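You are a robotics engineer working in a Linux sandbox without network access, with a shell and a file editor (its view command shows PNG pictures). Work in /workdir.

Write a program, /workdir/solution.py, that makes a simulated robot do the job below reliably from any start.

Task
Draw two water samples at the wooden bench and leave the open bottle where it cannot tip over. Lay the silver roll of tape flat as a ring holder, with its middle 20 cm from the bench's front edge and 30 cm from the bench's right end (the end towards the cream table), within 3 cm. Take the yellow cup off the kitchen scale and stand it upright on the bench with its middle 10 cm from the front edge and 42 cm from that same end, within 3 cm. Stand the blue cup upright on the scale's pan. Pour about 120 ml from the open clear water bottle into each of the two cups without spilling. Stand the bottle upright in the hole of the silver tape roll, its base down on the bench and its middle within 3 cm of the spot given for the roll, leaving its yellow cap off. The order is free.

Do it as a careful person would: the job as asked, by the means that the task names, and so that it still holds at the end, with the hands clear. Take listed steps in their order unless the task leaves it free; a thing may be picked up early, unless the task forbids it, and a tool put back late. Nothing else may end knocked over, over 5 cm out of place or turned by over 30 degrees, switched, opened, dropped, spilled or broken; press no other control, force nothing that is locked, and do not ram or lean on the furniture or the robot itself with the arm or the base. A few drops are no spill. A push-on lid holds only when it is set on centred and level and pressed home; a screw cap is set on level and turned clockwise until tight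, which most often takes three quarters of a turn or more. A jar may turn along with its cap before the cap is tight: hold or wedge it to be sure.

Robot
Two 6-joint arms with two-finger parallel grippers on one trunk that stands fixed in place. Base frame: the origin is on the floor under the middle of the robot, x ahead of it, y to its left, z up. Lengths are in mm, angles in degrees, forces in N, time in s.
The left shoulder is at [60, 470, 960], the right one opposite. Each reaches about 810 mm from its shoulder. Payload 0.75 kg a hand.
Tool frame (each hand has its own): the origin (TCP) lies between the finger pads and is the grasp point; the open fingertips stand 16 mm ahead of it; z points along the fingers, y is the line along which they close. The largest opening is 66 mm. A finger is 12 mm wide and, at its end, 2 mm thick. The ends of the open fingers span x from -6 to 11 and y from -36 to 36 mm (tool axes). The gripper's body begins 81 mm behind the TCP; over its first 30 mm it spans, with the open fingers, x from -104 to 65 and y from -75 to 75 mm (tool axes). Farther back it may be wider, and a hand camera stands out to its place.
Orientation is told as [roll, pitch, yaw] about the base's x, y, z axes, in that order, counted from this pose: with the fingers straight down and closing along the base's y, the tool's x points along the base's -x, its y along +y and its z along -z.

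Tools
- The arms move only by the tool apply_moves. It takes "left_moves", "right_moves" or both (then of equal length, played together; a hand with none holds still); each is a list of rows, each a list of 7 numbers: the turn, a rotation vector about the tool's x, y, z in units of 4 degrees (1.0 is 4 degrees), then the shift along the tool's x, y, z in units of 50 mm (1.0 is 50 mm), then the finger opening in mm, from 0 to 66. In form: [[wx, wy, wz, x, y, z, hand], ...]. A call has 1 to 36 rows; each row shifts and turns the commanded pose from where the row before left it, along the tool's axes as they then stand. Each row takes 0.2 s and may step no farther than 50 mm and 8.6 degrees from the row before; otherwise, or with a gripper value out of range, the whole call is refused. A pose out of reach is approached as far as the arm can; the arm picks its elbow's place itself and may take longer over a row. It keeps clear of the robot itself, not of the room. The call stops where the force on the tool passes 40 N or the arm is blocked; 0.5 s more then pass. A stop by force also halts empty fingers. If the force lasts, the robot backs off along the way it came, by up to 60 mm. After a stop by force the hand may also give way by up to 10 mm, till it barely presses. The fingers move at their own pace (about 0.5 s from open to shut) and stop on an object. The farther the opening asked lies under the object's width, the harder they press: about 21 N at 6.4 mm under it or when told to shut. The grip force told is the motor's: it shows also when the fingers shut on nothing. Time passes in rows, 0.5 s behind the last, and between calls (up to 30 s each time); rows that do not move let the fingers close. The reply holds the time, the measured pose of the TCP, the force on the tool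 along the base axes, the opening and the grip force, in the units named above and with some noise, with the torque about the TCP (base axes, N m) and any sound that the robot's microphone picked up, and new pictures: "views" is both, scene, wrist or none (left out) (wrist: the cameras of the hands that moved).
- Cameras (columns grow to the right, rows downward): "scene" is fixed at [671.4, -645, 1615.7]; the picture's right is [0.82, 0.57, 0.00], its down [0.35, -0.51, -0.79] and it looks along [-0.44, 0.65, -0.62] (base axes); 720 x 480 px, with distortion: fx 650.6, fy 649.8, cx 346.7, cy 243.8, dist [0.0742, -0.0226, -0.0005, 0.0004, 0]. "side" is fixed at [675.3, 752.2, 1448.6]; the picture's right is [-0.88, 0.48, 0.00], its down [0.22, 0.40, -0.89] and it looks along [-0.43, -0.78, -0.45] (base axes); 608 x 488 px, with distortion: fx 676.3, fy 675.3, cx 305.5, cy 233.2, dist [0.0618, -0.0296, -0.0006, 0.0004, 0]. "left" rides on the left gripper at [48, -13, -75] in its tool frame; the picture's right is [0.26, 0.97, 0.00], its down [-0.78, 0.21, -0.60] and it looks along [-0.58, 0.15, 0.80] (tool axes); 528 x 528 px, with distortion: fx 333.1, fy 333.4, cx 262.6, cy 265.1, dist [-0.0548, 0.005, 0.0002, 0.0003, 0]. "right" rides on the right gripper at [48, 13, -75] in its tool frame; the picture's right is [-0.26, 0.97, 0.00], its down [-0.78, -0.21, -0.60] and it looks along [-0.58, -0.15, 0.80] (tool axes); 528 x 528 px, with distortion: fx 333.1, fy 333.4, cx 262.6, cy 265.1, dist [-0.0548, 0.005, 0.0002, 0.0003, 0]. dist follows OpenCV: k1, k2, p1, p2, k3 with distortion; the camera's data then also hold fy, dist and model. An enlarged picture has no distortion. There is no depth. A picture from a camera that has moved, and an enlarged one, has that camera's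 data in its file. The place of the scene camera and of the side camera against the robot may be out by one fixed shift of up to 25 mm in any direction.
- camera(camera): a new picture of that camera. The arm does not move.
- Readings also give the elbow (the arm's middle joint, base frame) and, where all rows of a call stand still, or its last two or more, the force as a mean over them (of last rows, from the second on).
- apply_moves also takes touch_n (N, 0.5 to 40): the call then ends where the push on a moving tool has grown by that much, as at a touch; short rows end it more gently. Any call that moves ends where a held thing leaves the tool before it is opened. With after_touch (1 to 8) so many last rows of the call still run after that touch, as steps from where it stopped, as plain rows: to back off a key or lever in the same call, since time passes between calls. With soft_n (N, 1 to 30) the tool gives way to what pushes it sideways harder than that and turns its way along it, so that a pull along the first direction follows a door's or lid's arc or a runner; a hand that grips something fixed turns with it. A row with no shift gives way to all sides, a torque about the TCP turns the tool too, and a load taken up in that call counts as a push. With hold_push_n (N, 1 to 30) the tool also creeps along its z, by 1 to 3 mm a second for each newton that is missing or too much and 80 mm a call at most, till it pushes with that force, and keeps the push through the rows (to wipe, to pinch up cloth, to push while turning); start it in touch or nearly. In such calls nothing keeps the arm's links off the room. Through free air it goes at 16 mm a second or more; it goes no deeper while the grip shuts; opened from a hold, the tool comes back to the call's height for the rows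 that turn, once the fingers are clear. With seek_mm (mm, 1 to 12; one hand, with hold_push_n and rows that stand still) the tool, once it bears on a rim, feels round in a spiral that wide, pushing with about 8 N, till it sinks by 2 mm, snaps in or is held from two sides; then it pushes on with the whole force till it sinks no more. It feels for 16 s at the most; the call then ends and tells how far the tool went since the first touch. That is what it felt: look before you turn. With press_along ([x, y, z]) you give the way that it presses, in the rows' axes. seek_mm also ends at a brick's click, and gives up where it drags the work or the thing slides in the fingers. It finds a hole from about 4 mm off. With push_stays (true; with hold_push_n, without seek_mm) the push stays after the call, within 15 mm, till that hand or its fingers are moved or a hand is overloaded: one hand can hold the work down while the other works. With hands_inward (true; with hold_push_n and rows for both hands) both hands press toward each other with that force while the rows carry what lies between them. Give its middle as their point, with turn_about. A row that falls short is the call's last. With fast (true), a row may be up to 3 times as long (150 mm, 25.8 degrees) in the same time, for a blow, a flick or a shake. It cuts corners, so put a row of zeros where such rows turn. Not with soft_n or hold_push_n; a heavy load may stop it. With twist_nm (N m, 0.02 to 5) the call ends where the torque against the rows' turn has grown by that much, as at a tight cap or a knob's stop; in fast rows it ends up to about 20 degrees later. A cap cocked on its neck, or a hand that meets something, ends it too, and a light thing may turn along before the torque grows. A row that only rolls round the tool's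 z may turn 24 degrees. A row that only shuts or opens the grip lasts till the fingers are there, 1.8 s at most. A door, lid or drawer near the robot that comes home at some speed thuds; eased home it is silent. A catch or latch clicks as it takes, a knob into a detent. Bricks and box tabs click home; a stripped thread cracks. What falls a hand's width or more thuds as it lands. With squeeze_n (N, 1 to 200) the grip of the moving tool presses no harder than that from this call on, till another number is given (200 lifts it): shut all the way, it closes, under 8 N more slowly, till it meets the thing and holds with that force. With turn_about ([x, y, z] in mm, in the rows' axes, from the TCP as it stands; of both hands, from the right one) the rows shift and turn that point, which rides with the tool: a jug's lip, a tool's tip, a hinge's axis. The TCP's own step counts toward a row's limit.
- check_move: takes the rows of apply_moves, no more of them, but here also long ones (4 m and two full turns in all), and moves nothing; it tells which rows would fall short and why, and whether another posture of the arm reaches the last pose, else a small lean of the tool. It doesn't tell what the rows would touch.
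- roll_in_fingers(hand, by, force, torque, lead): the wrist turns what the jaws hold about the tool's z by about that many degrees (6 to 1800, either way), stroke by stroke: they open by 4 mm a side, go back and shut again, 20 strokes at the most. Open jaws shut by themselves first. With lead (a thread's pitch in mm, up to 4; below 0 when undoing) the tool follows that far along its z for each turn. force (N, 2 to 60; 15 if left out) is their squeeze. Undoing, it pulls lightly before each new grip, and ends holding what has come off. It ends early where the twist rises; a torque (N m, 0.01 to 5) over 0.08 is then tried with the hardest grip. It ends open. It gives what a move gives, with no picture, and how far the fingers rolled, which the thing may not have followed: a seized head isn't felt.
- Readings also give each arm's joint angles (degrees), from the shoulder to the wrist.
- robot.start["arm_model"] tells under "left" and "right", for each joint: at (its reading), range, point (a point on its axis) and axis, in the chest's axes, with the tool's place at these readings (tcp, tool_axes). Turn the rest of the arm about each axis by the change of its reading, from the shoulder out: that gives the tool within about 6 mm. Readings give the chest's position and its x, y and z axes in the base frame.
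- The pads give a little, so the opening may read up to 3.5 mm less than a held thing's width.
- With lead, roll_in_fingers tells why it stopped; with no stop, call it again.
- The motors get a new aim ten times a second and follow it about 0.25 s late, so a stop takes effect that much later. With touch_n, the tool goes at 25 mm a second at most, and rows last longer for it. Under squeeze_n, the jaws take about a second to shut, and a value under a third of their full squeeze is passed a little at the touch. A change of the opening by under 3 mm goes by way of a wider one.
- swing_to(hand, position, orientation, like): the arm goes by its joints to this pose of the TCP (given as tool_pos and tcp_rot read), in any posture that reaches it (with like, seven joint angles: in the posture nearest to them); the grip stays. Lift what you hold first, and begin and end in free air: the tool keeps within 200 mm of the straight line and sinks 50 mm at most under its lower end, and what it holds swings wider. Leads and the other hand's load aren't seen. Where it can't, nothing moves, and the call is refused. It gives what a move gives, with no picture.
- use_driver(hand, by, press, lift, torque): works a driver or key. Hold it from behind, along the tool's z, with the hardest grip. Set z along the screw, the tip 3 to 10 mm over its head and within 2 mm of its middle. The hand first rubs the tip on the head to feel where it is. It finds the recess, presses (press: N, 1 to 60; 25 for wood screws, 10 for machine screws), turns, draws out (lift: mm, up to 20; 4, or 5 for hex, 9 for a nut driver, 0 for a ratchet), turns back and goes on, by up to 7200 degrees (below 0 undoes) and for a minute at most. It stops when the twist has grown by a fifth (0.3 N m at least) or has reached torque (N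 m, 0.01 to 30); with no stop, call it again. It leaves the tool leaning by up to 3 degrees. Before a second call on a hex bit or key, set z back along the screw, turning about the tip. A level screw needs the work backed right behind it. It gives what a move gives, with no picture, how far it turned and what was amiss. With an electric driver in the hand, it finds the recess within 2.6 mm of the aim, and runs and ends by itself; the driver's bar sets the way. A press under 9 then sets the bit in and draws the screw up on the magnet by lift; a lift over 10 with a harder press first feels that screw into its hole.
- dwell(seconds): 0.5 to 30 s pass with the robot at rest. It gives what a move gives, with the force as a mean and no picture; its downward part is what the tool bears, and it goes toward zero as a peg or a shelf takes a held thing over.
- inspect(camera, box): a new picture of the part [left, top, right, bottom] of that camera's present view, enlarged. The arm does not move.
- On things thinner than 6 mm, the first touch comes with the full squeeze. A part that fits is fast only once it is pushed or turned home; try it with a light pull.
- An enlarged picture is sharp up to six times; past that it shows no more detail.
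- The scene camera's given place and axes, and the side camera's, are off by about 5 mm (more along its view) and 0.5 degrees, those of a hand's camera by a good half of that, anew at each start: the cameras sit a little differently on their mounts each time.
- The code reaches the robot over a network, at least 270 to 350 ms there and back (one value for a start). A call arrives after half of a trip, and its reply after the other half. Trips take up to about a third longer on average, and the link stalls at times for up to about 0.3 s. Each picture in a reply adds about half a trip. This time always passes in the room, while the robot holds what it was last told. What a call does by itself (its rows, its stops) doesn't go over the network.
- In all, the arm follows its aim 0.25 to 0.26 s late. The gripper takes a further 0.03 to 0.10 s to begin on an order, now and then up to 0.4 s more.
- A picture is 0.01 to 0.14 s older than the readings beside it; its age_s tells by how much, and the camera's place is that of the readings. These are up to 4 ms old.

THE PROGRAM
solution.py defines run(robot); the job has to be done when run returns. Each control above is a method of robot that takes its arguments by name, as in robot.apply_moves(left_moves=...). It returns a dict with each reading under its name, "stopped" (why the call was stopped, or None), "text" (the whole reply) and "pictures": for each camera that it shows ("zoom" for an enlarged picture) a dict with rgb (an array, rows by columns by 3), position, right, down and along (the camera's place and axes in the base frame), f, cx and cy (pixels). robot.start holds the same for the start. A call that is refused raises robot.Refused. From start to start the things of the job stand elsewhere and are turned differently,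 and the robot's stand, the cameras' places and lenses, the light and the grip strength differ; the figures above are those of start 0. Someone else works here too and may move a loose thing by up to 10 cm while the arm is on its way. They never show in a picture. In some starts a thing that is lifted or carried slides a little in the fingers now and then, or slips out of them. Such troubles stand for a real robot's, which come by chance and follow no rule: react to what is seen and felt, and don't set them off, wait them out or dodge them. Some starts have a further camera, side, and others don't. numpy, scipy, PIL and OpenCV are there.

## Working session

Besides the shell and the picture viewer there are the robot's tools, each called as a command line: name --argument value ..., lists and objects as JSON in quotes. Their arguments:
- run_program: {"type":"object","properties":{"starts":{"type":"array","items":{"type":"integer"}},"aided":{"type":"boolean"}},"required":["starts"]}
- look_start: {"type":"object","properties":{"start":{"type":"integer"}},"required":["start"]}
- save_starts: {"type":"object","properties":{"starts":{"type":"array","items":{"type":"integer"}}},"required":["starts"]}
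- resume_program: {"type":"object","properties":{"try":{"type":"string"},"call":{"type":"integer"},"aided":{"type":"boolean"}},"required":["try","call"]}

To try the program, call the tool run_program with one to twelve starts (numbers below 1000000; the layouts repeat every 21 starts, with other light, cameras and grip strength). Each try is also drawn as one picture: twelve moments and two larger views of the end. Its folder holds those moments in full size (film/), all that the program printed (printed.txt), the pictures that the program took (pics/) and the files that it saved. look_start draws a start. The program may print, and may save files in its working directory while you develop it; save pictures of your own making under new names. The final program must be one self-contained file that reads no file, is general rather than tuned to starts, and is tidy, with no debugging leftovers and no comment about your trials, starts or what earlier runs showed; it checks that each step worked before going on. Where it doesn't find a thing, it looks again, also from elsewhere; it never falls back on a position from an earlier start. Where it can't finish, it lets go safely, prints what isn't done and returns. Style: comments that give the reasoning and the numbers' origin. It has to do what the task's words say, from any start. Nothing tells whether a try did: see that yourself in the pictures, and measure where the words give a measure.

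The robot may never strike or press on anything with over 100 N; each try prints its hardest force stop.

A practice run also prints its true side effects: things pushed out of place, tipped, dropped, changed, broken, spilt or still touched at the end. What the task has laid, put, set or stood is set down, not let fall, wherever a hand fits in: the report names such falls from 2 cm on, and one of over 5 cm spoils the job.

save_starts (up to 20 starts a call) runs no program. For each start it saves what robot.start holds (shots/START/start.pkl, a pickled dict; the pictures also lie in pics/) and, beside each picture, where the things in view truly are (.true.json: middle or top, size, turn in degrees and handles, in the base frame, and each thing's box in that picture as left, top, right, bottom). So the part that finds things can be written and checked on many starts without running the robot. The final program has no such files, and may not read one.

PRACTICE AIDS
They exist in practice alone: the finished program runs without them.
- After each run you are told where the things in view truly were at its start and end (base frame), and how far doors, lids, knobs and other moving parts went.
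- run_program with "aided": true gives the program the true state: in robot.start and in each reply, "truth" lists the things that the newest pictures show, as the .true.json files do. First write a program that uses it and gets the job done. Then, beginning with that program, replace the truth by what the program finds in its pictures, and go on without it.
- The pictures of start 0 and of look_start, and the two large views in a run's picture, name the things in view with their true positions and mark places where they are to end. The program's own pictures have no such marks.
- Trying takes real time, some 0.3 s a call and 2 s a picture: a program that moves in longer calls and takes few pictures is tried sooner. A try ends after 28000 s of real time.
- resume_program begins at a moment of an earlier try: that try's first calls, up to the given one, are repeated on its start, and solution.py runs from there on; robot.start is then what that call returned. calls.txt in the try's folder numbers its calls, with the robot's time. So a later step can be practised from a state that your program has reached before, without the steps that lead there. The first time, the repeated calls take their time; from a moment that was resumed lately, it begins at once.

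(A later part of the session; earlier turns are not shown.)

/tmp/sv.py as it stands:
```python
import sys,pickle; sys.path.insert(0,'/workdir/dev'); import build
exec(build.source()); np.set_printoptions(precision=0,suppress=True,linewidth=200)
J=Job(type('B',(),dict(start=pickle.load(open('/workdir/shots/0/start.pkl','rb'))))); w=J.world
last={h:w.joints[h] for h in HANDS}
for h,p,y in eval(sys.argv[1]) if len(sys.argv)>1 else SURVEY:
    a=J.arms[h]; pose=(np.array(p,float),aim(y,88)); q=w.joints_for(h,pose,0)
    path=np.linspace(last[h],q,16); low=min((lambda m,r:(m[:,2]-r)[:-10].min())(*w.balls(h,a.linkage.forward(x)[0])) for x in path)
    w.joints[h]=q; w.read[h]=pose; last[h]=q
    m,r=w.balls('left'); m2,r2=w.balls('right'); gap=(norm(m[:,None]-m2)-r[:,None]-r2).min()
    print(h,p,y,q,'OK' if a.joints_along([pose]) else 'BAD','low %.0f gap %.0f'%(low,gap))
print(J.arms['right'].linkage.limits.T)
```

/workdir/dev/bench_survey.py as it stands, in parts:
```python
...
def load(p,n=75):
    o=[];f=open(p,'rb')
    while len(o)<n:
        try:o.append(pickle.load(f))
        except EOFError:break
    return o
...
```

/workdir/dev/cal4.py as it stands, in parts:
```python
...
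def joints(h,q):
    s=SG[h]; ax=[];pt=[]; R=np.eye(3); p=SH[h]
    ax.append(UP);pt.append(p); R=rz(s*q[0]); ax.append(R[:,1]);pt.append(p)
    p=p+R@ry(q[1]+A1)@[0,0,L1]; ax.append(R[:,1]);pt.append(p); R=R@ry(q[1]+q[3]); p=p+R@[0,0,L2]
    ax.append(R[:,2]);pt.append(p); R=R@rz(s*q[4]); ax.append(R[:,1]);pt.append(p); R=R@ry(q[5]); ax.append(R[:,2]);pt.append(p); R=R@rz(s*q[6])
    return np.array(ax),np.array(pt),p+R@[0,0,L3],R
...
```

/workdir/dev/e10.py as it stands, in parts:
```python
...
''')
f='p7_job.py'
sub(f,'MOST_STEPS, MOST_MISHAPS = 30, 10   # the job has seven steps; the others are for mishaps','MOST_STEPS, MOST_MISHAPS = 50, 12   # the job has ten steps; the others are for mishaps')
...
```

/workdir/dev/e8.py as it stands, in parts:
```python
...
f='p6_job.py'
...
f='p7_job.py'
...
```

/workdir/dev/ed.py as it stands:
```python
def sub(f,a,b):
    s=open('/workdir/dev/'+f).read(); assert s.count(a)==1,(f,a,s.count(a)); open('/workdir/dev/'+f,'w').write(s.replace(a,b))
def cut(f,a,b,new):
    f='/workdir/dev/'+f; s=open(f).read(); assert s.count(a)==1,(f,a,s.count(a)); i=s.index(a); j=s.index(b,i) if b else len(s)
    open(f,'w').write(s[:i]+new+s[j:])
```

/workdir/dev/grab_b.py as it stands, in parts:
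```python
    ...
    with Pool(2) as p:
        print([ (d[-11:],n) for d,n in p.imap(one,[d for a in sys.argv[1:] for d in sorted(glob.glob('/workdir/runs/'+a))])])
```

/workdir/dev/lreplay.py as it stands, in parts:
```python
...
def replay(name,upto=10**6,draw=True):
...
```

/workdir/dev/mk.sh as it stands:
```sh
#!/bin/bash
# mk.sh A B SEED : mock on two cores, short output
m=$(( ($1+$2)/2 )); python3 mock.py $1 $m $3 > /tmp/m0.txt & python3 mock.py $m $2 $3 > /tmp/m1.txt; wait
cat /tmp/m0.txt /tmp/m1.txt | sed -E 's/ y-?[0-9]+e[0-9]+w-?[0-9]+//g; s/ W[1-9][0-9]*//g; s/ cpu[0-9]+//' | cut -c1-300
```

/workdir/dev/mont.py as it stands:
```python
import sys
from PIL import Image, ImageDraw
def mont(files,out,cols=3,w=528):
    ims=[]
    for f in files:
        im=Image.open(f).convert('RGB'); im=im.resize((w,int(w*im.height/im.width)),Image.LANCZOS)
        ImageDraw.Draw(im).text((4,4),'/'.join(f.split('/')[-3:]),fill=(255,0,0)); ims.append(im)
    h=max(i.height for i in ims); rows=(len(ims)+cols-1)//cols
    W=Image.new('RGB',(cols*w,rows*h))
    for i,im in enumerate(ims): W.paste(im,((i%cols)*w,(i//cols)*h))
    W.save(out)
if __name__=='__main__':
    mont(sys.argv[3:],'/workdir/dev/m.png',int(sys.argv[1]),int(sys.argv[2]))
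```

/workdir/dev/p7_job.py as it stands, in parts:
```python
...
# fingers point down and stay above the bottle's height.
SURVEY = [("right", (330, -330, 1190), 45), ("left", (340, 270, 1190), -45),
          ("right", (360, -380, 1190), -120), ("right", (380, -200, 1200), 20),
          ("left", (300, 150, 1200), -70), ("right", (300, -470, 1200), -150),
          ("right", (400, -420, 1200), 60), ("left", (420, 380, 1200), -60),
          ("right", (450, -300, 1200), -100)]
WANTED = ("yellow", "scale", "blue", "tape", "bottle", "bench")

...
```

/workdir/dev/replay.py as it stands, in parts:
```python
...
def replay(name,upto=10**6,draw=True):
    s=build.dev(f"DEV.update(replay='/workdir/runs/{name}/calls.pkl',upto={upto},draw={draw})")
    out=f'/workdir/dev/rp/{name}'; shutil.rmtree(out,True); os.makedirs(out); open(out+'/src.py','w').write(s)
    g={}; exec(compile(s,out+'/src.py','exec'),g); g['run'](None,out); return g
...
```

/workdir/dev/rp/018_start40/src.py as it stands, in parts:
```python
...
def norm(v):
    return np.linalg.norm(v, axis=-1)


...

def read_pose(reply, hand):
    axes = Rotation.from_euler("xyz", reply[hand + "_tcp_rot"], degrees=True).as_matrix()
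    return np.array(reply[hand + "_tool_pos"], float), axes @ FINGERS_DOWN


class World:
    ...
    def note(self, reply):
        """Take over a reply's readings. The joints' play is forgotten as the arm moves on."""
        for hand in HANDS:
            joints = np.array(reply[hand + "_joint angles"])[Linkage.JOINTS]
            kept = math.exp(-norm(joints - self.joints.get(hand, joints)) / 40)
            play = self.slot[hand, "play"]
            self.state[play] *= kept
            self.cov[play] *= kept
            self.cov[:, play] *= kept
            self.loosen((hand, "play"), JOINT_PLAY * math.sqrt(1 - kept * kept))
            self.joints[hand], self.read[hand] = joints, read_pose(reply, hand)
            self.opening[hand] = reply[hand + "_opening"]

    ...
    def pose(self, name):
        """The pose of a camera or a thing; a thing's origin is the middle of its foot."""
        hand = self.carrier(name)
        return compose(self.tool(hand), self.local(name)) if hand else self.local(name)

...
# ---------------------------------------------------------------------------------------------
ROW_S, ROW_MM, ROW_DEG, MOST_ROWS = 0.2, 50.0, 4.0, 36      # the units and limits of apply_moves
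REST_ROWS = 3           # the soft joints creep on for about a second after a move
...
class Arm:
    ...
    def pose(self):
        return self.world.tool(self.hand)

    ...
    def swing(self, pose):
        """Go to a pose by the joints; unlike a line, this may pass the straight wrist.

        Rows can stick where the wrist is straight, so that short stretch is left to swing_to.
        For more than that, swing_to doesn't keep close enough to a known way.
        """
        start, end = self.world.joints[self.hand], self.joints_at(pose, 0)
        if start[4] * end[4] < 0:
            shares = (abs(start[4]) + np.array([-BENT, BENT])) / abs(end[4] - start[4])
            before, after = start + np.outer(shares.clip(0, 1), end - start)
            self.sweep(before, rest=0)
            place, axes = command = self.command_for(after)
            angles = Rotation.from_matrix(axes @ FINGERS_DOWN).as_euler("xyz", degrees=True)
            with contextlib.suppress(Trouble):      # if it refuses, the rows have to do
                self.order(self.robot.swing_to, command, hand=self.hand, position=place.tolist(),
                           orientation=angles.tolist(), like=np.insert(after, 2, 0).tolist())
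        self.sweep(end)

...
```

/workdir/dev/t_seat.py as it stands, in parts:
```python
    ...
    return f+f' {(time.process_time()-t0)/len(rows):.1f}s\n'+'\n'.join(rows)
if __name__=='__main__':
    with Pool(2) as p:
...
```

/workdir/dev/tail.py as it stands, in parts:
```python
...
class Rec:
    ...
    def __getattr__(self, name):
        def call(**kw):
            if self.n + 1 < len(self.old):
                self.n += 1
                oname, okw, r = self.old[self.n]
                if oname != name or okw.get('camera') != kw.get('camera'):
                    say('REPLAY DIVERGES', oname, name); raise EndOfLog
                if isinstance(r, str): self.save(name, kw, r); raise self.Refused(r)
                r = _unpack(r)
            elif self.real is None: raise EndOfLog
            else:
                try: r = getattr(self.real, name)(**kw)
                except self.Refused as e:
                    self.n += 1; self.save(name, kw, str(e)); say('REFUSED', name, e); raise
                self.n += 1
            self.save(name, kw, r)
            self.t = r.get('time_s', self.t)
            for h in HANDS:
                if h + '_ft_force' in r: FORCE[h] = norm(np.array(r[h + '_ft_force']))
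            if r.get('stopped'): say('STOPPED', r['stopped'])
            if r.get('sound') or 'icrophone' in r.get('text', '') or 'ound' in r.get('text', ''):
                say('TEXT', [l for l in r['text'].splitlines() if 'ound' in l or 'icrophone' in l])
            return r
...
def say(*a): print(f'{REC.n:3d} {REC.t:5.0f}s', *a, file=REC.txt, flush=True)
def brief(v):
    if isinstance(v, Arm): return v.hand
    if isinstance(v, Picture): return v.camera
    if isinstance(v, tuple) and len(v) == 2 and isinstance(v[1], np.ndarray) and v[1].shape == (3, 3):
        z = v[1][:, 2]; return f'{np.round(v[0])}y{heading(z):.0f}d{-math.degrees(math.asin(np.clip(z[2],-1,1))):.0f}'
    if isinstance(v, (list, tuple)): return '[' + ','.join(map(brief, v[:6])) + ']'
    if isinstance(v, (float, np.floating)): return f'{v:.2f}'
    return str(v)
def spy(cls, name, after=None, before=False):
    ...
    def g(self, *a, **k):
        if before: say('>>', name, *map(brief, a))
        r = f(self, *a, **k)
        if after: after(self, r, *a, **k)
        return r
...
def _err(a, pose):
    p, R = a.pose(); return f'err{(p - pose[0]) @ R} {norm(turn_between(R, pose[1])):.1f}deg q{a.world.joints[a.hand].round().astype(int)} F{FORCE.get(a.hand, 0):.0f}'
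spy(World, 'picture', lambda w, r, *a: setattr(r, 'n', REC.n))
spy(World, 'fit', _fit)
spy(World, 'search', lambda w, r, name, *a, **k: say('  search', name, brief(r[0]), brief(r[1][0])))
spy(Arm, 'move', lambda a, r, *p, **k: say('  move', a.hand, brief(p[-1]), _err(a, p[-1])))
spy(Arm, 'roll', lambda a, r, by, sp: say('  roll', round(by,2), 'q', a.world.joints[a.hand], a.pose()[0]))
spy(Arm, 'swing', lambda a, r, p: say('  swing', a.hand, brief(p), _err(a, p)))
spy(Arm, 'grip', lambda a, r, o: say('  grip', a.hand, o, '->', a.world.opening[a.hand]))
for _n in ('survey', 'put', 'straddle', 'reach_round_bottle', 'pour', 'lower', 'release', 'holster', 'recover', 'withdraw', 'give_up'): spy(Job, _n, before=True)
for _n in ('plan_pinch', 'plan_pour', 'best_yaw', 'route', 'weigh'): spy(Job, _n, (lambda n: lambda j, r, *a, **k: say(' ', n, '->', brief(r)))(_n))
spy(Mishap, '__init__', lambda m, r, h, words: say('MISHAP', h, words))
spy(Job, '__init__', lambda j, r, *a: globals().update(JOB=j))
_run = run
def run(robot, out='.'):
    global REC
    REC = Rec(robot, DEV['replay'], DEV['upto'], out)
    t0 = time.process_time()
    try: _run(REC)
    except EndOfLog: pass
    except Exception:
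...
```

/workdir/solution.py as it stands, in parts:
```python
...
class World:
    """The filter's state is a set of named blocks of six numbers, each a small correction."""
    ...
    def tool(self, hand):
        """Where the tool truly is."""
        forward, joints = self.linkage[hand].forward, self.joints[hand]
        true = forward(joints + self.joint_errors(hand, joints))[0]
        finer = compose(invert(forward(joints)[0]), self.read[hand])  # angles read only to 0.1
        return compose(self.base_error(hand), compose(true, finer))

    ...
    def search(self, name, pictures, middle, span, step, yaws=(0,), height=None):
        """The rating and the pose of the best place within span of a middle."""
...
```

```bash
cd /workdir/dev; python3 - <<'EOF'
from ed import sub, cut
cut('p7_job.py','SURVEY = [','WANTED =','''SURVEY = [("right", (330, -330, 1190), 45), ("left", (340, 270, 1190), -45),
          ("right", (360, -380, 1190), -120), ("right", (290, -215, 1190), 20),
          ("left", (255, 190, 1190), -30), ("right", (330, -440, 1190), -100),
          ("right", (400, -420, 1190), 70), ("left", (400, 390, 1190), -70),
          ("right", (340, -270, 1190), -95)]
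''')
EOF
python3 /tmp/sv.py; ./mk.sh 0 6
```

```text
right (330, -330, 1190) 45 [ 27.  -7.  72.   1. 113. -18.] OK low 1140 gap 644
left (340, 270, 1190) -45 [ 35.   1.  63.   0. 114. -10.] OK low 1140 gap 435
right (360, -380, 1190) -120 [ 18.  -2.  67.  -2. 117. 137.] OK low 1172 gap 510
right (290, -215, 1190) 20 [ 49.   2.  63.  -1. 114.  28.] OK low 1172 gap 347
left (255, 190, 1190) -30 [ 56.   1.  63.  -1. 114.  25.] OK low 1172 gap 261
right (330, -440, 1190) -100 [  8. -11.  77.  -2. 115. 107.] OK low 1172 gap 497
right (400, -420, 1190) 70 [  7.   2.  62.   2. 115. -62.] OK low 1172 gap 454
left (400, 390, 1190) -70 [ 12.   3.  60.   2. 115. -57.] OK low 1172 gap 611
right (340, -270, 1190) -95 [ 36.   4.  59.  -2. 118. 131.] OK low 1171 gap 496
[[-175. -104.    2. -175. -105. -175.]
 [ 175.   70.  178.  175.  126.  175.]]
0 [ 298. -450.]  Sr Sl Sr |tape -1,88,43 |pour Sr Sr |holster |yellow 1,66,-39 |blue 1,66,-54 |pour |holster |withdraw Sr Sr {} 223s 95c
1 [ 298. -450.]  Sr Sl Sr |tape -1,88,44 |pour Sr Sr |holster |yellow 1,66,-39 |blue 1,66,-54 |pour |holster |withdraw Sr Sr {} 223s 95c
2 [ 248. -550.]  Sr Sl Sr |tape -1,88,32 |pour Sr Sr |holster |yellow 1,42,-49 |blue 1,58,-64 |pour |holster |withdraw Sr Sr {} 228s 95c
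3 [ 248. -500.]  Sr Sl Sr |tape -1,88,47 |pour Sr Sr |holster |yellow 1,58,-46 |blue 1,66,-62 |pour |holster |withdraw {} 217s 91c
4 [ 248. -500.]  Sr Sl Sr |tape -1,88,48 |pour Sr Sr |holster |yellow 1,58,-46 |blue 1,66,-62 |pour |holster |withdraw {} 216s 91c
5 [ 298. -450.]  Sr Sl Sr |tape -1,88,43 |pour Sr Sr |holster |yellow 1,66,-39 |blue 1,66,-54 |pour |holster |withdraw Sr Sr {} 224s 95c
```

```bash
cd /workdir/dev; python3 - <<'EOF'
from ed import sub, cut
sub('tail.py',"spy(World, 'fit', _fit)\n","""spy(World, 'fit', _fit)
TALLIES = []
spy(World, 'solve', lambda w, r, *a: TALLIES.append(r[2]))
def _tal(t): return ','.join(f'{n[:2]}{a:.0f}/{b:.0f}' for n, (a, b) in t.items() if b)
_realign = World.realign
def realign(w, hand, pictures, names, witnesses):
    TALLIES.clear(); s0 = w.state; p0 = w.tool(hand)[0]
    r = _realign(w, hand, pictures, names, witnesses)
    say('  check', hand, brief(pictures), ' -> '.join(map(_tal, TALLIES)), '' if r else 'BAD', '' if w.state is s0 or (w.state == s0).all() else f'REALIGNED {w.tool(hand)[0] - p0}')
    return r
World.realign = realign
_slide = World.let_slide
def let_slide(w, name, picture):
    TALLIES.clear(); r = _slide(w, name, picture)
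    say('  seat', name, ' '.join(f'{t[name][0]:.0f}' for t in TALLIES), f'of {TALLIES[-1][name][1]:.0f}', '' if r else 'UNSEATED'); return r
World.let_slide = let_slide
""")
sub('tail.py',"for _n in ('survey', 'put',","for _n in ('put',")
EOF
cat > batch.py <<'EOF'
#!/usr/bin/env python3
"""batch.py PATTERN...: lenient replays, one line each"""
import sys,glob,re,os,io,contextlib,lreplay
from multiprocessing import Pool
def one(name):
    with contextlib.redirect_stdout(io.StringIO()) as o: g=lreplay.replay(name,draw=bool(os.environ.get('DRAW')))
    t=open(f'/workdir/dev/rp/{name}/log.txt').read(); R=g['REC']
    ev=[f'{l.split()[0]}:{k}' + (''.join(re.findall(r"'(\w\w)",l)) if k=='MISSED' else '') for l in t.splitlines() for k in('MISSED','BAD','REALIGNED','UNSEATED','MISHAP','DIVERGES','Traceback') if k in l]
    return f'{name} {R.n}/{len(R.old)-1} '+' '.join(ev)+' '+re.search(r'END cpu (\d+)',t).group(0)
if __name__=='__main__':
    ds=[d.split('/')[-1] for p in sys.argv[1:] for d in sorted(glob.glob('/workdir/runs/'+p))]
    with Pool(2,maxtasksperchild=1) as p:
        for l in p.imap(one,ds): print(l,flush=True)
EOF
grep -c noside ../runs/020_start55/solution.py; python3 - <<'EOF'
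import pickle
for r in ('020_start55','018_start40','016_start11'):
    print(r,list(pickle.load(open(f'/workdir/runs/{r}/calls.pkl','rb'))[2]['pictures']))
EOF
export OMP_NUM_THREADS=1 OPENBLAS_NUM_THREADS=1; time DRAW=1 python3 batch.py 020_start54 020_start55 020_start66 020_start53 018_start40
```

```text
2
020_start55 ['scene', 'right', 'left']
018_start40 ['scene', 'right', 'left']
016_start11 ['scene', 'right', 'left', 'side']
020_start54 10/10 2:REALIGNED 4:REALIGNED 7:REALIGNED 8:MISHAP 8:MISHAP 8:MISHAP 8:MISHAP 8:MISHAP 8:MISHAP 8:MISHAP 8:MISHAP 8:MISHAP 8:MISHAP 8:MISHAP 8:MISHAP 8:MISHAP END cpu 19
020_start55 55/285 2:REALIGNED 4:REALIGNED 4:MISSEDsc 7:REALIGNED 11:REALIGNED 14:REALIGNED 20:REALIGNED 20:MISSEDsc 20:REALIGNED 23:REALIGNED 23:MISSEDsc 23:REALIGNED 31:REALIGNED 38:REALIGNED 41:REALIGNED 44:REALIGNED 53:REALIGNED 55:DIVERGES END cpu 76
020_start66 110/280 2:REALIGNED 4:REALIGNED 7:REALIGNED 11:REALIGNED 14:REALIGNED 20:UNSEATED 20:REALIGNED 23:UNSEATED 23:REALIGNED 32:REALIGNED 39:REALIGNED 42:REALIGNED 45:REALIGNED 52:REALIGNED 56:REALIGNED 56:REALIGNED 60:REALIGNED 60:REALIGNED 60:REALIGNED 65:REALIGNED 65:REALIGNED 65:REALIGNED 102:REALIGNED 102:REALIGNED 102:REALIGNED 108:MISHAP 110:DIVERGES END cpu 71
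020_start53 31/236 2:REALIGNED 4:REALIGNED 7:REALIGNED 11:REALIGNED 14:REALIGNED 20:UNSEATED 20:REALIGNED 23:UNSEATED 23:REALIGNED END cpu 28
018_start40 66/311 2:REALIGNED 4:REALIGNED 7:REALIGNED 11:REALIGNED 14:REALIGNED 23:UNSEATED 23:REALIGNED 26:UNSEATED 26:REALIGNED 35:REALIGNED 41:REALIGNED 44:REALIGNED 44:MISSEDta 47:REALIGNED 61:REALIGNED 66:DIVERGES END cpu 41
real	2m19.723s
user	3m55.571s
sys	0m3.291s
```

```bash
cd /workdir/dev; cut -c1-200 rp/020_start53/log.txt | grep -v " move \| grip " | sed -n 10,70p; cut -c1-200 rp/020_start55/log.txt | grep -v " move \| grip " | sed -n 10,70p
```

```text
  0     0s   fit [scene] seen tape tape=[ 395.8 -203.3  900. ] 
  1    10s   swing right [ 330. -330. 1190.]y45d88 err[-0.2  1.8 -3.6] 0.5deg q[ 28  -7  71   0 113 -18] F18
  2    10s   check right [right] ta55/72,ye46/48,bl1/1,sc9/10  REALIGNED [0. 0. 0.]
  2    10s   fit [right] seen tape,yellow  
  2    10s   search bottle 0.39 [541. -69. 900.]
  2    10s   fit [right] seen bottle bottle=[542.1 -67.5 900. ] 
  3    18s   swing left [ 340.  270. 1190.]y-45d88 err[ 1.  -1.2 -4.2] 0.7deg q[ 36   1  62   0 114  -9] F19
  4    18s   check left [left] ta0/3,ye46/48,bl6/7,bo42/64,sc53/56  REALIGNED [0. 0. 0.]
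  4    18s   fit [left] seen yellow,bottle,scale  
  6    30s   swing right [ 360. -380. 1190.]y-120d88 err[-4.3 -0.4 -2.4] 0.6deg q[ 18  -1  67  -4 117 139] F9
  7    30s   check right [right]   REALIGNED [0. 0. 0.]
  7    30s   fit [right] seen   
  7    30s   search bench 0.38 [ 286. -500.  900.]
  7    30s   fit [right] seen bench bench=[ 287.8 -498.2  900. ] 
  7    30s >> put tape [bench,[200.00,300.00]]
  7    30s >> release right
  7    30s >> straddle tape [ 487.1 -197.7  900. ]
  7    30s   plan_pinch -> [-1,88,39.60]
 11    44s   check right [right] ta32/33,bo43/48,sc1/1  REALIGNED [0. 0. 0.]
 11    44s   fit [right,scene] seen bottle  
 11    44s   search tape 0.68 [ 393.3 -193.4  900. ]
 11    44s   fit [right,scene] seen tape tape=[ 396. -190.  900.] 
 14    50s   check right [right] ta23/24,bo36/38,sc1/1  REALIGNED [0. 0. 0.]
 14    50s   fit [right,scene] seen bottle,bench  
 14    50s   search tape 0.67 [ 394.9 -190.8  900. ]
 14    50s   fit [right,scene] seen tape tape=[ 395.3 -190.7  900. ] 
 17    60s   best_yaw -> 32.54
 20    62s   fit [right] seen  tape=[ 396.8 -196.4  915.2] 
 20    62s   seat tape 9 9 9 9 8 9 9 10 5 9 of 10 UNSEATED
 20    62s   check right [right] bo5/5  REALIGNED [0. 0. 0.]
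 20    62s   fit [right,scene] seen tape,bottle,bench  tape@[ 6.  44.6 38.5] foot[ 395.3 -195.2  918.2] lean2.0
 20    62s   route -> [[ 427. -227.  957.]y40d87,[ 475. -228.  957.]y53d87,[ 523. -230.  957.]y60d86,[ 523. -230.  953.]y60d86]
 23    70s   fit [right] seen  tape=[ 499.5 -194.5  919.6] 
 23    70s   seat tape 12 11 10 9 4 11 10 12 11 12 of 14 UNSEATED
 23    70s   check right [right]   REALIGNED [0. 0. 0.]
 23    70s   fit [right,scene] seen tape,bench  tape@[ 5.5 43.8 40.1] foot[ 502.2 -194.1  918.9] lean2.0
 26    80s >> lower tape [ 497.  -193.4  900. ]
 29    88s >> release right
 30    91s >> give_up
 30    91s >> release left
 30    91s >> release right
 31    91s   fit [scene] seen tape,bench  
 31    91s END cpu 28 tape[ 500.  -194.2  900. ] yellow[496.3  74.7 918. ] blue[325.1  50.4 900. ] bottle[542.8 -68.1 900. ] scale[498.2  74.7 900. ] bench[ 298.5 -497.   900. ]
 31    91s left mount [-2.   2.6  1.3  0.1  0.1 -0.2] off [-2.9 -0.2 -0.9  4.3  2.6 -1.1] give [ 0. -0. -0. -0. -0. -0.] base [ 0.5  0.4  0.4 -0.   0.   0. ]
 31    91s right mount [ 1.5 -0.6 -2.9 -0.3 -0.1  0. ] off [-0.2 -0.3  0.2  1.9 -0.6 -2.2] give [ 0.  -0.5  0.2  0.   0.  -0. ] base [-0.6 -1.1  0.4  0.   0.  -0. ]
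  0     0s   fit [scene] seen tape tape=[ 329.4 -189.8  900. ] 
  1    10s   swing right [ 330. -330. 1190.]y45d88 err[-0.4  2.5 -3.4] 0.5deg q[ 28  -7  71   1 113 -18] F18
  2    10s   check right [right] ta52/65,ye0/5,bl4/6,sc8/10  REALIGNED [0. 0. 0.]
  2    10s   fit [right] seen tape  
  2    10s   search bottle 0.50 [499. -54. 900.]
  2    10s   fit [right] seen bottle bottle=[500.7 -54.2 900. ] 
  3    17s   swing left [ 340.  270. 1190.]y-45d88 err[ 0.5 -2.9 -2.8] 0.4deg q[ 36   1  62   0 114  -9] F20
  4    17s   check left [left] ta1/3,ye44/48,bl8/10,bo42/64,sc10/22  REALIGNED [0. 0. 0.]
  4    17s   fit [left] seen yellow,blue,bottle MISSED ['scale']  
  4    17s   search scale 0.20 [443.5  85.2 900. ]
  6    29s   swing right [ 360. -380. 1190.]y-120d88 err[-7.   6.7 -1.6] 1.2deg q[ 15  -2  68  -2 117 135] F16
  7    29s   check right [right] ta9/12  REALIGNED [0. 0. 0.]
  7    29s   fit [right] seen   
  7    29s   search bench 0.37 [ 246. -488.  900.]
  7    29s   fit [right] seen bench bench=[ 251.4 -491.3  900. ] 
  7    29s >> put tape [bench,[200.00,300.00]]
  7    29s >> release right
  7    29s >> straddle tape [ 444.  -186.5  900. ]
  7    29s   plan_pinch -> [-1,88,47.47]
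 11    43s   check right [right] ta32/33,ye9/21,bo42/48,sc4/8,be1/1  REALIGNED [0. 0. 0.]
 11    43s   fit [right,scene] seen yellow,blue,bottle,scale  
 11    43s   search tape 0.66 [ 333.  -185.4  900. ]
 11    43s   fit [right,scene] seen tape tape=[ 334.6 -184.   900. ] 
 14    49s   check right [right] ta21/24,ye8/11,bo28/29,sc4/4  REALIGNED [0. 0. 0.]
 14    49s   fit [right,scene] seen yellow,blue,bottle,scale  
 14    49s   search tape 0.68 [ 334.9 -184.   900. ]
 14    49s   fit [right,scene] seen tape tape=[ 335.4 -184.2  900. ] 
 18    62s   best_yaw -> 35.18
 20    62s   fit [right] seen tape tape=[ 335.  -183.9  914.3] tape@[ 2.5 46.3 39.6] foot[ 335.  -183.9  914.3] lean0.8
 20    62s   seat tape 28 13 26 19 22 13 26 12 25 27 of 31 
 20    62s   check right [right] bo8/11  REALIGNED [0. 0. 0.]
 20    62s   fit [right,scene] seen tape,yellow,blue,bottle MISSED ['scale']  tape@[ 2.4 46.2 39.4] foot[ 335.8 -183.9  915.3] lean0.5
 20    62s   search scale 0.19 [453.9  76.9 900. ]
 20    62s   check right [scene] ta40/43  REALIGNED [0. 0. 0.]
 20    62s   route -> [[ 370. -215.  955.]y56d88,[ 425. -223.  955.]y50d88,[ 481. -230.  955.]y44d87,[ 481. -230.  955.]y44d87]
 23    71s   fit [right] seen tape tape=[ 455.5 -192.5  912.8] tape@[ 3.  46.4 39.5] foot[ 455.5 -192.5  912.8] lean2.2
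 23    71s   seat tape 28 28 25 25 5 28 28 30 26 28 of 34 
 23    71s   check right [right]   REALIGNED [0. 0. 0.]
 23    71s   fit [right,scene] seen tape,yellow,blue,bottle MISSED ['scale']  tape@[ 2.9 46.3 39.5] foot[ 453.6 -191.9  916.2] lean1.9
 23    71s   search scale 0.24 [451.9  75.8 900. ]
 23    71s   fit [right,scene] seen scale scale=[453.8  75.9 900. ] 
 23    71s   check right [scene] ta37/38  REALIGNED [0. 0. 0.]
 26    82s >> lower tape [ 450.  -193.4  900. ]
 29    90s >> release right
 31    90s   check right [right] ta52/53  REALIGNED [0. 0. 0.]
 31    90s   fit [right,scene] seen yellow,blue,bottle,scale  
 31    90s   search tape 0.60 [ 450.8 -190.9  900. ]
 31    90s   fit [right,scene] seen tape tape=[ 450.2 -191.1  900. ] 
 31    90s >> pour yellow
 31    90s >> release right
 31    90s >> reach_round_bottle
 35   110s   swing right [ 414. -124. 1206.]y35d4 err[ 2.  13.8  6.8] 8.2deg q[ 56  -7 107  84 -31 -80] F15
 38   114s   check right [right] ta3/3,ye9/9,bo56/59  REALIGNED [0. 0. 0.]
 38   114s   fit [right,scene] seen tape,yellow,blue,scale  
 38   114s   search bottle 0.64 [501.8 -67.5 900. ]
 38   114s   fit [right,scene] seen bottle bottle=[502.4 -67.1 900. ] 
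 41   122s   check right [right] ta3/3,ye9/9,bo60/61  REALIGNED [0. 0. 0.]
 41   122s   fit [right,scene] seen tape,yellow,blue,scale  
 41   122s   search bottle 0.69 [502.4 -67.2 900. ]
 41   122s   fit [right,scene] seen bottle bottle=[502.4 -67.3 900. ] 
 44   128s   check right [right] bo51/58  REALIGNED [0. 0. 0.]
```

```bash
cd /workdir/dev; python3 - <<'EOF'
from ed import sub, cut
sub('tail.py',"'' if w.state is s0 or (w.state == s0).all() else f'REALIGNED","'' if norm(w.tool(hand)[0] - p0) < 0.01 else f'REALIGNED")
EOF
cat > lreplay.py <<'EOF'
#!/usr/bin/env python3
"""lreplay.py RUN [UPTO]: lenient replay of the present code (moves are matched by where they end) -> dev/rp/RUN/ ; env SUB='a=>b;;c=>d'"""
import sys,os,build,shutil,copy,numpy as np
M=('apply_moves','swing_to'); hand=lambda kw:kw.get('hand') or list(kw)[0][:-6]
def prepare(name,upto=10**6,draw=True):
    s=build.dev(f"DEV.update(replay='/workdir/runs/{name}/calls.pkl',upto={upto},draw={draw})")
    for x in filter(None,os.environ.get('SUB','').split(';;')):
        a,b=x.split('=>'); assert a in s,a; s=s.replace(a,b)
    out=f'/workdir/dev/rp/{name}'; shutil.rmtree(out,True); os.makedirs(out); open(out+'/src.py','w').write(s)
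    g={}; exec(compile(s,out+'/src.py','exec'),g)
    R,A=g['Rec'],g['Arm']; ga=R.__getattr__
    def upto_(n):
        r=g['REC']
        while r.n<n:
            r.n+=1; o=r.old[r.n][2]
            if not isinstance(o,str): g['JOB'].world.note(o); r.t=o['time_s']
    def ahead():
        r=g['REC']; i=r.n+1
        while i<len(r.old) and r.old[i][0] in M: yield i,r.old[i]; i+=1
    def opening(kw): return None if 'hand' in kw else list(kw.values())[0][-1][6]
    def goto(a,pose):
        w=a.world; keep=w.joints[a.hand],w.read[a.hand]
        d=lambda:g['norm'](a.pose()[0]-pose[0])+2*g['norm'](g['turn_between'](a.pose()[1],pose[1]))
        opts=[(d()+1,g['REC'].n)]
        for i,(n,kw,r) in ahead():
            if isinstance(r,str) or hand(kw)!=a.hand: continue
            if opening(kw) not in (None,a.opening): break
            w.joints[a.hand]=np.array(r[a.hand+'_joint angles'])[[0,1,3,4,5,6]]; w.read[a.hand]=g['read_pose'](r,a.hand); opts.append((d(),i))
        w.joints[a.hand],w.read[a.hand]=keep; upto_(min(opts)[1])
    def grip(a,o):
        a.opening=float(o)
        for i,(n,kw,r) in ahead():
            if hand(kw)==a.hand and opening(kw)==o: upto_(i); break
        g['say']('  grip',a.hand,o,a.world.opening[a.hand],a.pose()[0])
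    def roll(a,by,speed):
        for i,(n,kw,r) in ahead():
            if hand(kw)==a.hand: upto_(i)
    A.move=lambda a,*p,**k:goto(a,p[-1]); A.swing=A.travel=goto; A.settle=lambda a,p,*r:goto(a,p); A.grip=grip; A.roll=roll
    def lenient(self,name):
        def c(**kw):
            upto_(max([i for i,_ in ahead()]+[self.n])); return ga(self,name)(**kw)
        return c
    R.__getattr__=lenient
    return g,out
def replay(name,upto=10**6,draw=True):
    g,out=prepare(name,upto,draw); g['run'](None,out); return g
if __name__=='__main__': replay(sys.argv[1],int(sys.argv[2]) if len(sys.argv)>2 else 10**6)
EOF
cat > snap.py <<'EOF'
"""snap(run, n): lenient replay of the present code up to the first pictures at or after call n; returns (g, job, pictures)"""
import lreplay
class Got(BaseException): pass
def snap(name,n):
    g,out=lreplay.prepare(name,n+8,False); E=g['Eyes']; f=E.take
    def take(self,*a,**k):
        p=f(self,*a,**k)
        if g['REC'].n>=n: g['PICS']=p; raise Got
        return p
    E.take=take
    try: g['run'](None,out)
    except Got: pass
    E.take=f
    return g,g['JOB'],g['PICS']
EOF
export OMP_NUM_THREADS=1 OPENBLAS_NUM_THREADS=1; time DRAW=1 python3 batch.py 020_start54 020_start55 020_start66 020_start53 018_start40 020_start56
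```

```text
020_start54 10/10  END cpu 13
020_start55 55/285 4:MISSEDsc 20:UNSEATED 20:MISSEDscbo 23:MISSEDsc 55:DIVERGES END cpu 73
020_start66 110/280 20:UNSEATED 23:UNSEATED 108:MISHAP 110:DIVERGES END cpu 66
020_start53 54/236 20:UNSEATED 23:UNSEATED 54:DIVERGES END cpu 37
018_start40 66/311 23:UNSEATED 26:UNSEATED 66:DIVERGES END cpu 38
020_start56 55/235 2:MISSEDye 4:MISSEDbo 11:REALIGNED 20:UNSEATED 20:MISSEDbosc 23:UNSEATED 23:MISSEDbo 44:UNSEATED 44:MISSEDta 44:MISHAP 55:DIVERGES END cpu 59
real	2m58.721s
user	4m45.583s
sys	0m4.329s
```

```bash
cd /workdir/dev; cut -c1-200 rp/020_start53/log.txt | grep -v " move " | tail -22;  cut -c1-200 rp/020_start55/log.txt | grep -v " move " | sed -n '/^ 14 /,/^ 23 /p;/^ 44 /,$p'; cut -c1-200 rp/020_start56/log.txt | grep -v " move "
```

```text
 32    91s   fit [right,scene] seen tape tape=[ 499.4 -191.5  900. ] 
 32    91s >> pour yellow
 32    91s >> release right
 32    91s >> reach_round_bottle
 39   114s   check right [right] ta3/3,ye12/13,bo56/59  
 39   114s   fit [right,scene] seen tape,yellow,blue,bench  
 39   114s   search bottle 0.60 [542.4 -66.1 900. ]
 39   114s   fit [right,scene] seen bottle bottle=[541.7 -65.8 900. ] 
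 45   129s   check right [right] ye11/11,bo16/16,sc2/2  
 45   129s   fit [right,scene] seen tape,blue,bench  
 45   129s   search bottle 0.31 [541.7 -65.8 900. ]
 45   129s   fit [right,scene] seen bottle bottle=[542.2 -66.7 900. ] 
 51   145s   check right [right] ta1/1,ye11/11,bo61/64  
 51   145s   fit [right,scene] seen tape,yellow,blue,bench  
 51   145s   search bottle 0.69 [542.2 -66.6 900. ]
 51   145s   fit [right,scene] seen bottle bottle=[541.6 -66.2 900. ] 
 52   151s   grip right 0 66.0 [ 508.5  -86.3 1001.7]
 52   151s   plan_pour -> 27.43
 54   151s REPLAY DIVERGES camera camera
 54   151s END cpu 37 tape[ 500.  -193.1  900. ] yellow[495.3  75.9 918. ] blue[324.5  51.1 900. ] bottle[541.6 -66.2 900. ] scale[497.3  75.9 900. ] bench[ 299.5 -496.8  900. ]
 54   151s left mount [-2.   2.6  1.3  0.1  0.1 -0.2] off [-2.8 -0.4 -0.7  4.3  2.6 -0.8] give [ 0. -0. -0. -0. -0. -0.] base [ 0.4  0.4  0.3 -0.   0.   0. ]
 54   151s right mount [ 1.5 -0.7 -2.8 -0.3 -0.1  0. ] off [-0.  -0.1  0.   1.7 -0.5 -2.3] give [ 0.  -0.5  0.2  0.   0.  -0. ] base [-0.6 -0.6  1.   0.1  0.  -0. ]
 14    49s   check right [right] ta21/24,ye8/11,bo28/29,sc4/4  
 14    49s   fit [right,scene] seen yellow,blue,bottle,scale  
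 14    49s   search tape 0.68 [ 334.9 -184.   900. ]
 14    49s   fit [right,scene] seen tape tape=[ 335.4 -184.2  900. ] 
 15    55s   grip right 48.0 47.9 [ 371.6 -217.4  975.3]
 17    59s   grip right 0 16.9 [ 370.4 -216.9  934. ]
 17    59s   best_yaw -> 35.18
 20    62s   fit [right] seen  tape=[ 336.4 -182.3  917. ] 
 20    62s   seat tape 11 11 10 10 28 11 10 12 10 11 of 11 UNSEATED
 20    62s   check right [right] bo12/13  
 20    62s   fit [right,scene] seen tape,yellow,blue MISSED ['scale', 'bottle']  tape@[ 1.4 46.7 35.8] foot[ 335.4 -183.9  917.7] lean1.2
 20    62s   search scale 0.20 [453.8  77.1 900. ]
 20    62s   search bottle 0.14 [507.3 -61.9 900. ]
 20    62s   route -> [[ 370. -216.  953.]y55d88,[ 425. -223.  953.]y52d89,[ 481. -231.  953.]y49d89,[ 481. -231.  952.]y49d89]
 23    71s   fit [right] seen tape tape=[ 454.7 -193.   912. ] tape@[ 3.  46.4 39.4] foot[ 454.7 -193.   912. ] lean2.3
 44   128s   check right [right] bo51/59  
 44   128s   fit [right,scene] seen tape,yellow,blue,scale  
 44   128s   search bottle 0.50 [502.2 -67.3 900. ]
 44   128s   fit [right,scene] seen bottle bottle=[502.7 -66.7 900. ] 
 50   142s   grip right 0 57.2 [ 504.1  -67.4 1002.8]
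 50   142s   plan_pour -> 50.37
 53   147s   check left [left] ye44/48,bl13/13,sc47/48,be5/5  
 53   147s   fit [left,scene] seen tape,blue,bottle,scale  bottle@[101.5   0.2   5.5] foot[505.1 -69.4 901.3] lean0.5
 53   147s   search yellow 0.53 [453.3  73.3 918. ]
 53   147s   fit [left,scene] seen yellow yellow=[452.9  72.5 918. ] 
 54   147s   fit [left] seen scale scale=[454.9  72.7 900. ] 
 54   147s   weigh -> 45
 55   147s REPLAY DIVERGES inspect inspect
 55   147s END cpu 73 tape[ 451.9 -195.7  900. ] yellow[452.3  72.7 918. ] blue[291.2  32.8 900. ] bottle[504.6 -69.8 905.5] scale[454.9  72.7 900. ] bench[ 250.7 -495.7  900. ]
 55   147s left mount [-1.3  2.8 -0.1 -0.1  0.1  0.1] off [-0.3 -0.4  0.1  0.1 -0.2  0.6] give [ 0. -0. -0. -0. -0. -0.] base [-0.5 -0.2 -0.2  0.  -0.   0. ]
 55   147s right mount [ 4.5 -0.6 -4.7  0.1  0.1  0.1] off [-0.   0.7 -1.1  0.1  0.4  1.3] give [ 0.  -0.2  0.1 -0.   0.   0. ] base [ 0.2  0.6  1.5 -0.  -0.1 -0. ]
  0     0s   fit [left] seen fingers  
  0     0s   fit [right] seen fingers  
  0     0s   search yellow 0.71 [445.  69. 918.]
  0     0s   fit [scene] seen yellow yellow=[443.6  68.5 918. ] 
  0     0s   search scale 0.34 [441.6  66.5 900. ]
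  0     0s   fit [scene] seen scale scale=[443.7  67.  900. ] 
  0     0s   search blue 0.73 [271.  30. 900.]
  0     0s   fit [scene] seen blue blue=[270.1  28.  900. ] 
  0     0s   search tape 0.90 [ 316. -234.  900.]
  0     0s   fit [scene] seen tape tape=[ 316.2 -234.3  900. ] 
  2    10s   check right [right] ta54/72,ye15/48,sc7/12 -> ta57/72,ye17/26,bl6/6,sc9/11  
  2    10s   fit [right] seen tape MISSED ['yellow']  
  2    10s   search yellow 0.24 [359.5  83.1 918. ]
  2    10s   fit [right] seen  yellow=[362.   84.7 918. ] 
  2    10s   search bottle 0.39 [379. -57. 900.]
  2    10s   fit [right] seen bottle bottle=[377.6 -56.1 900. ] 
  4    17s   check left [left] ye45/48,bl8/11,bo5/27,sc18/29  
  4    17s   fit [left] seen yellow,scale MISSED ['bottle']  
  4    17s   search bottle 0.26 [407.6 -73.5 900. ]
  4    17s   fit [left] seen bottle bottle=[407.8 -73.8 900. ] 
  7    29s   check right [right] ta25/26  
  7    29s   fit [right] seen tape  
  7    29s   search bench 0.33 [ 262. -500.  900.]
  7    29s   fit [right] seen bench bench=[ 265.6 -502.   900. ] 
  7    29s >> put tape [bench,[200.00,300.00]]
  7    29s >> release right
  7    29s >> straddle tape [ 413.1 -173.   900. ]
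  7    29s   plan_pinch -> [-1,88,47.05]
 11    43s   check right [right] ta8/23,bo26/46,sc2/5 -> ta31/31,bo32/34,sc4/5  REALIGNED [-3.9 -6.1 -5.6]
 11    43s   fit [right,scene] seen yellow,blue,bottle,scale  
 11    43s   search tape 0.63 [ 295.9 -215.7  900. ]
 11    43s   fit [right,scene] seen tape tape=[ 294.5 -218.6  900. ] 
 14    49s   check right [right] ta5/14,bo17/18,sc2/4  
 14    49s   fit [right,scene] seen yellow,blue,bottle,scale  
 14    49s   search tape 0.59 [ 294.5 -218.6  900. ]
 14    49s   fit [right,scene] seen tape tape=[ 295.8 -217.9  900. ] 
 15    54s   grip right 48.0 48.2 [ 343.7 -248.5  974.7]
 17    59s   grip right 0 19.4 [ 344.5 -247.4  933.6]
 17    59s   best_yaw -> 40.06
 20    61s   fit [right] seen  tape=[ 303.8 -216.   920.4] 
 20    61s   seat tape 11 11 7 5 3 11 11 10 11 11 of 12 UNSEATED
 20    61s   check right [right]   
 20    61s   fit [right,scene] seen tape,yellow,blue MISSED ['bottle', 'scale']  tape@[ 3.5 48.3 34.3] foot[ 300.6 -216.   911.4] lean0.4
 20    61s   search bottle 0.18 [407.1 -72.  900. ]
 20    61s   search scale 0.17 [422.3  78.6 900. ]
 20    61s   route -> [[ 338. -247.  950.]y52d89,[ 393. -227.  950.]y45d89,[ 448. -207.  950.]y41d89,[ 448. -207.  950.]y41d89]
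 23    69s   fit [right] seen  tape=[ 423.3 -178.8  910.7] 
 23    69s   seat tape 12 10 11 9 3 8 11 9 11 12 of 12 UNSEATED
 23    69s   check right [right]   
 23    69s   fit [right,scene] seen tape,yellow,blue,scale MISSED ['bottle']  tape@[ 3.2 48.3 34.1] foot[ 432.6 -185.9  908.1] lean1.7
 23    69s   search bottle 0.44 [412.4 -73.2 900. ]
 23    69s   fit [right,scene] seen bottle bottle=[412.8 -72.7 900. ] 
 23    69s >> lower tape [ 420.9 -172.5  900. ]
 26    79s >> release right
 27    81s   grip right 48.0 47.4 [ 469.7 -221.5  928.1]
 29    86s   grip right 66.0 66.0 [ 468.9 -221.3 1026.7]
 31    86s   check right [right] ta30/30  
 31    86s   fit [right,scene] seen yellow,blue,bottle,scale  
 31    86s   search tape 0.43 [ 430.1 -189.8  900. ]
 31    86s   fit [right,scene] seen tape tape=[ 431. -191.  900.] 
 31    86s >> put tape [bench,[200.00,300.00]]
 31    86s >> release right
 31    86s >> straddle tape [ 424. -173.  900.]
 31    86s   plan_pinch -> [-1,88,36.96]
 38   108s   check right [right] ta0/1,ye23/23,bo34/50  
 38   108s   fit [right,scene] seen yellow,blue,bottle,scale  
 38   108s   search tape 0.32 [ 430.6 -185.2  900. ]
 38   108s   fit [right,scene] seen tape tape=[ 430.3 -185.5  900. ] 
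 41   114s   check right [right] ta2/2,ye25/25,bo46/61  
 41   114s   fit [right,scene] seen yellow,blue,bottle,scale  
 41   114s   search tape 0.36 [ 430.7 -185.1  900. ]
 41   114s   fit [right,scene] seen tape tape=[ 430.7 -185.   900. ] 
 41   114s   grip right 48.0 66.0 [ 371.4 -117.2 1015.9]
 41   114s   grip right 0 66.0 [ 371.4 -117.2 1015.9]
 41   114s   best_yaw -> 47.98
 44   119s   fit [right] seen  tape=[ 451.4 -163.4  882.8] 
 44   119s   seat tape 0 1 0 0 0 0 1 1 0 0 of 2 UNSEATED
 44   119s   check right [right] ye10/17,bo51/63  
 44   119s   fit [right,scene] seen yellow,blue,bottle,scale MISSED ['tape']  
 44   119s   fit [right,scene] seen  tape=[ 444.8 -180.5  886.8] 
 44   119s   search tape 0.29 [ 432.3 -183.   900. ]
 44   119s   fit [right,scene] seen  tape=[ 431.7 -184.3  900. ] 
 44   119s MISHAP right the roll has slipped
 44   119s >> recover right
 44   119s >> release right
 44   119s   grip right 48.0 66.0 [ 393.9  -92.  1005.2]
 45   124s   grip right 66.0 66.0 [ 397.1  -90.8 1004.3]
 55   142s REPLAY DIVERGES camera camera
 55   142s END cpu 59 tape[ 444.8 -180.5  900. ] yellow[430.7  85.6 918. ] blue[260.7  47.1 900. ] bottle[417.1 -66.  900. ] scale[434.5  85.6 900. ] bench[ 278.6 -494.3  900. ]
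 55   142s left mount [-3.4  1.6  3.4 -0.  -0.1  0. ] off [-1.3 -1.9  0.8  1.3  2.8 -4.7] give [ 0. -0. -0. -0. -0. -0.] base [-0.   0.5 -0.  -0.   0.   0. ]
 55   142s right mount [-2.5  0.2  3.   0.1  0.5  0. ] off [ 1.   0.2 -0.5  4.6 -0.1 -2.8] give [ 0.  -0.1  0.6  0.1 -1.1 -0. ] base [-0.7 -1.8  0.5  0.2  0.2  0. ]
```

```bash
cd /workdir/dev; cut -c1-200 ../runs/020_start56/log.txt | grep -v " move " | sed -n '11,50p'; tail -3 ../runs/020_start56/log.txt | cut -c1-250; python3 mont.py 3 520 rp/020_start56/ov/00[2-7]_*.jpg rp/020_start56/ov/01[0-4]_*.jpg; ls rp/020_start56/ov | head -12
```

```text
  0     0s   fit [scene] seen tape tape=[ 316.5 -231.7  900. ] 
  1    10s   swing right [ 330. -330. 1190.]y45d88 err[ 0.7  2.1 -3. ] 0.4deg q[ 27  -7  72   1 113 -18] F20
  2    10s   fit [right] seen tape,yellow  
  2    10s   search bottle 0.44 [430. -75. 900.]
  2    10s   fit [right] seen bottle bottle=[431. -72. 900.] 
  3    17s   swing left [ 340.  270. 1190.]y-45d88 err[ 0.2 -1.6 -2.6] 0.4deg q[ 36   1  62   0 114  -9] F22
  4    17s   fit [left] seen yellow,blue,bottle,scale  
  6    29s   swing right [ 360. -380. 1190.]y-120d88 err[-0.1  0.6 -1.1] 0.3deg q[ 18  -1  66  -6 117 138] F8
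  7    29s   fit [right] seen tape  
  7    29s   search bench 0.46 [ 242. -500.  900.]
  7    29s   fit [right] seen bench bench=[ 240.2 -498.   900. ] 
  7    29s >> put tape [bench,[200.00,300.00]]
  7    29s >> release right
  7    29s >> straddle tape [ 442.  -199.2  900. ]
  7    29s   plan_pinch -> [-1,88,43.59]
 11    43s   fit [right,scene] seen yellow,blue,bottle,scale  
 11    43s   search tape 0.78 [ 319.4 -226.7  900. ]
 11    43s   fit [right,scene] seen tape tape=[ 319.8 -227.2  900. ] 
 14    49s   fit [right,scene] seen yellow,blue,bottle,scale  
 14    49s   search tape 0.72 [ 319.9 -227.4  900. ]
 14    49s   fit [right,scene] seen tape tape=[ 320.1 -227.1  900. ] 
 15    54s   grip right 48.0 -> 48.2
 17    59s   grip right 0 -> 19.4
 17    59s   best_yaw -> 35.19
 20    61s   fit [right,scene] seen tape,yellow,blue,bottle,scale  tape@[ 3.1 47.2 35.1] foot[ 320.4 -227.5  917.8] lean1.5
 20    61s   route -> [[ 354. -261.  953.]y36d88,[ 414. -249.  953.]y42d88,[ 474. -237.  953.]y58d89,[ 474. -237.  951.]y58d89]
 23    69s   fit [right,scene] seen tape,yellow,blue,bottle,scale  tape@[ 3.8 47.8 34.3] foot[ 444.1 -196.5  917. ] lean0.7
 23    69s >> lower tape [ 445.3 -198.3  900. ]
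 26    79s >> release right
 27    81s   grip right 48.0 -> 47.4
 29    86s   grip right 66.0 -> 66.0
 31    86s   fit [right,scene] seen yellow,blue,bottle,scale  
 31    86s   search tape 0.54 [ 446.9 -195.5  900. ]
 31    86s   fit [right,scene] seen tape tape=[ 446.1 -196.4  900. ] 
 31    86s >> pour yellow
 31    86s >> release right
 31    86s >> reach_round_bottle
 35   104s   swing right [ 356. -158. 1232.]y47d-16 err[-1.  -1.2  0.7] 0.4deg q[ 48 -20 126  -3 -32   0] F15
 38   108s   fit [right,scene] seen tape,yellow,blue,scale  
 38   108s   search bottle 0.54 [431.2 -77.2 900. ]
235   506s END cpu 111 tape[ 447.9 -197.7  900. ] yellow[348.3 -78.5 900. ] blue[475.1  68.1 918. ] bottle[ 446.4 -197.1  900. ] scale[449.1  70.9 900. ] bench[ 248.2 -497.5  900. ]
235   506s left mount [-3.4  1.6  3.4 -0.  -0.1  0. ] off [-0.8 -0.2  0.2  2.5  0.7 -2.4] give [ 0.   0.1 -0.2 -0.  -0.5 -0. ] base [ 0.2  3.4  0.1  0.1 -0.1  0. ]
235   506s right mount [-2.1 -0.6  3.8 -0.1  0.1 -0.1] off [-1.2 -0.6  0.1  4.  -0.2 -1. ] give [ 0.  -0.   0.2 -0.3 -0.1 -0. ] base [ 0.3 -2.9 -0.8  0.1  0.2 -0. ]
000_left.jpg
000_right.jpg
000_scene.jpg
002_right.jpg
004_left.jpg
007_right.jpg
010_scene.jpg
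011_right.jpg
013_scene.jpg
014_right.jpg
019_scene.jpg
020_right.jpg
```

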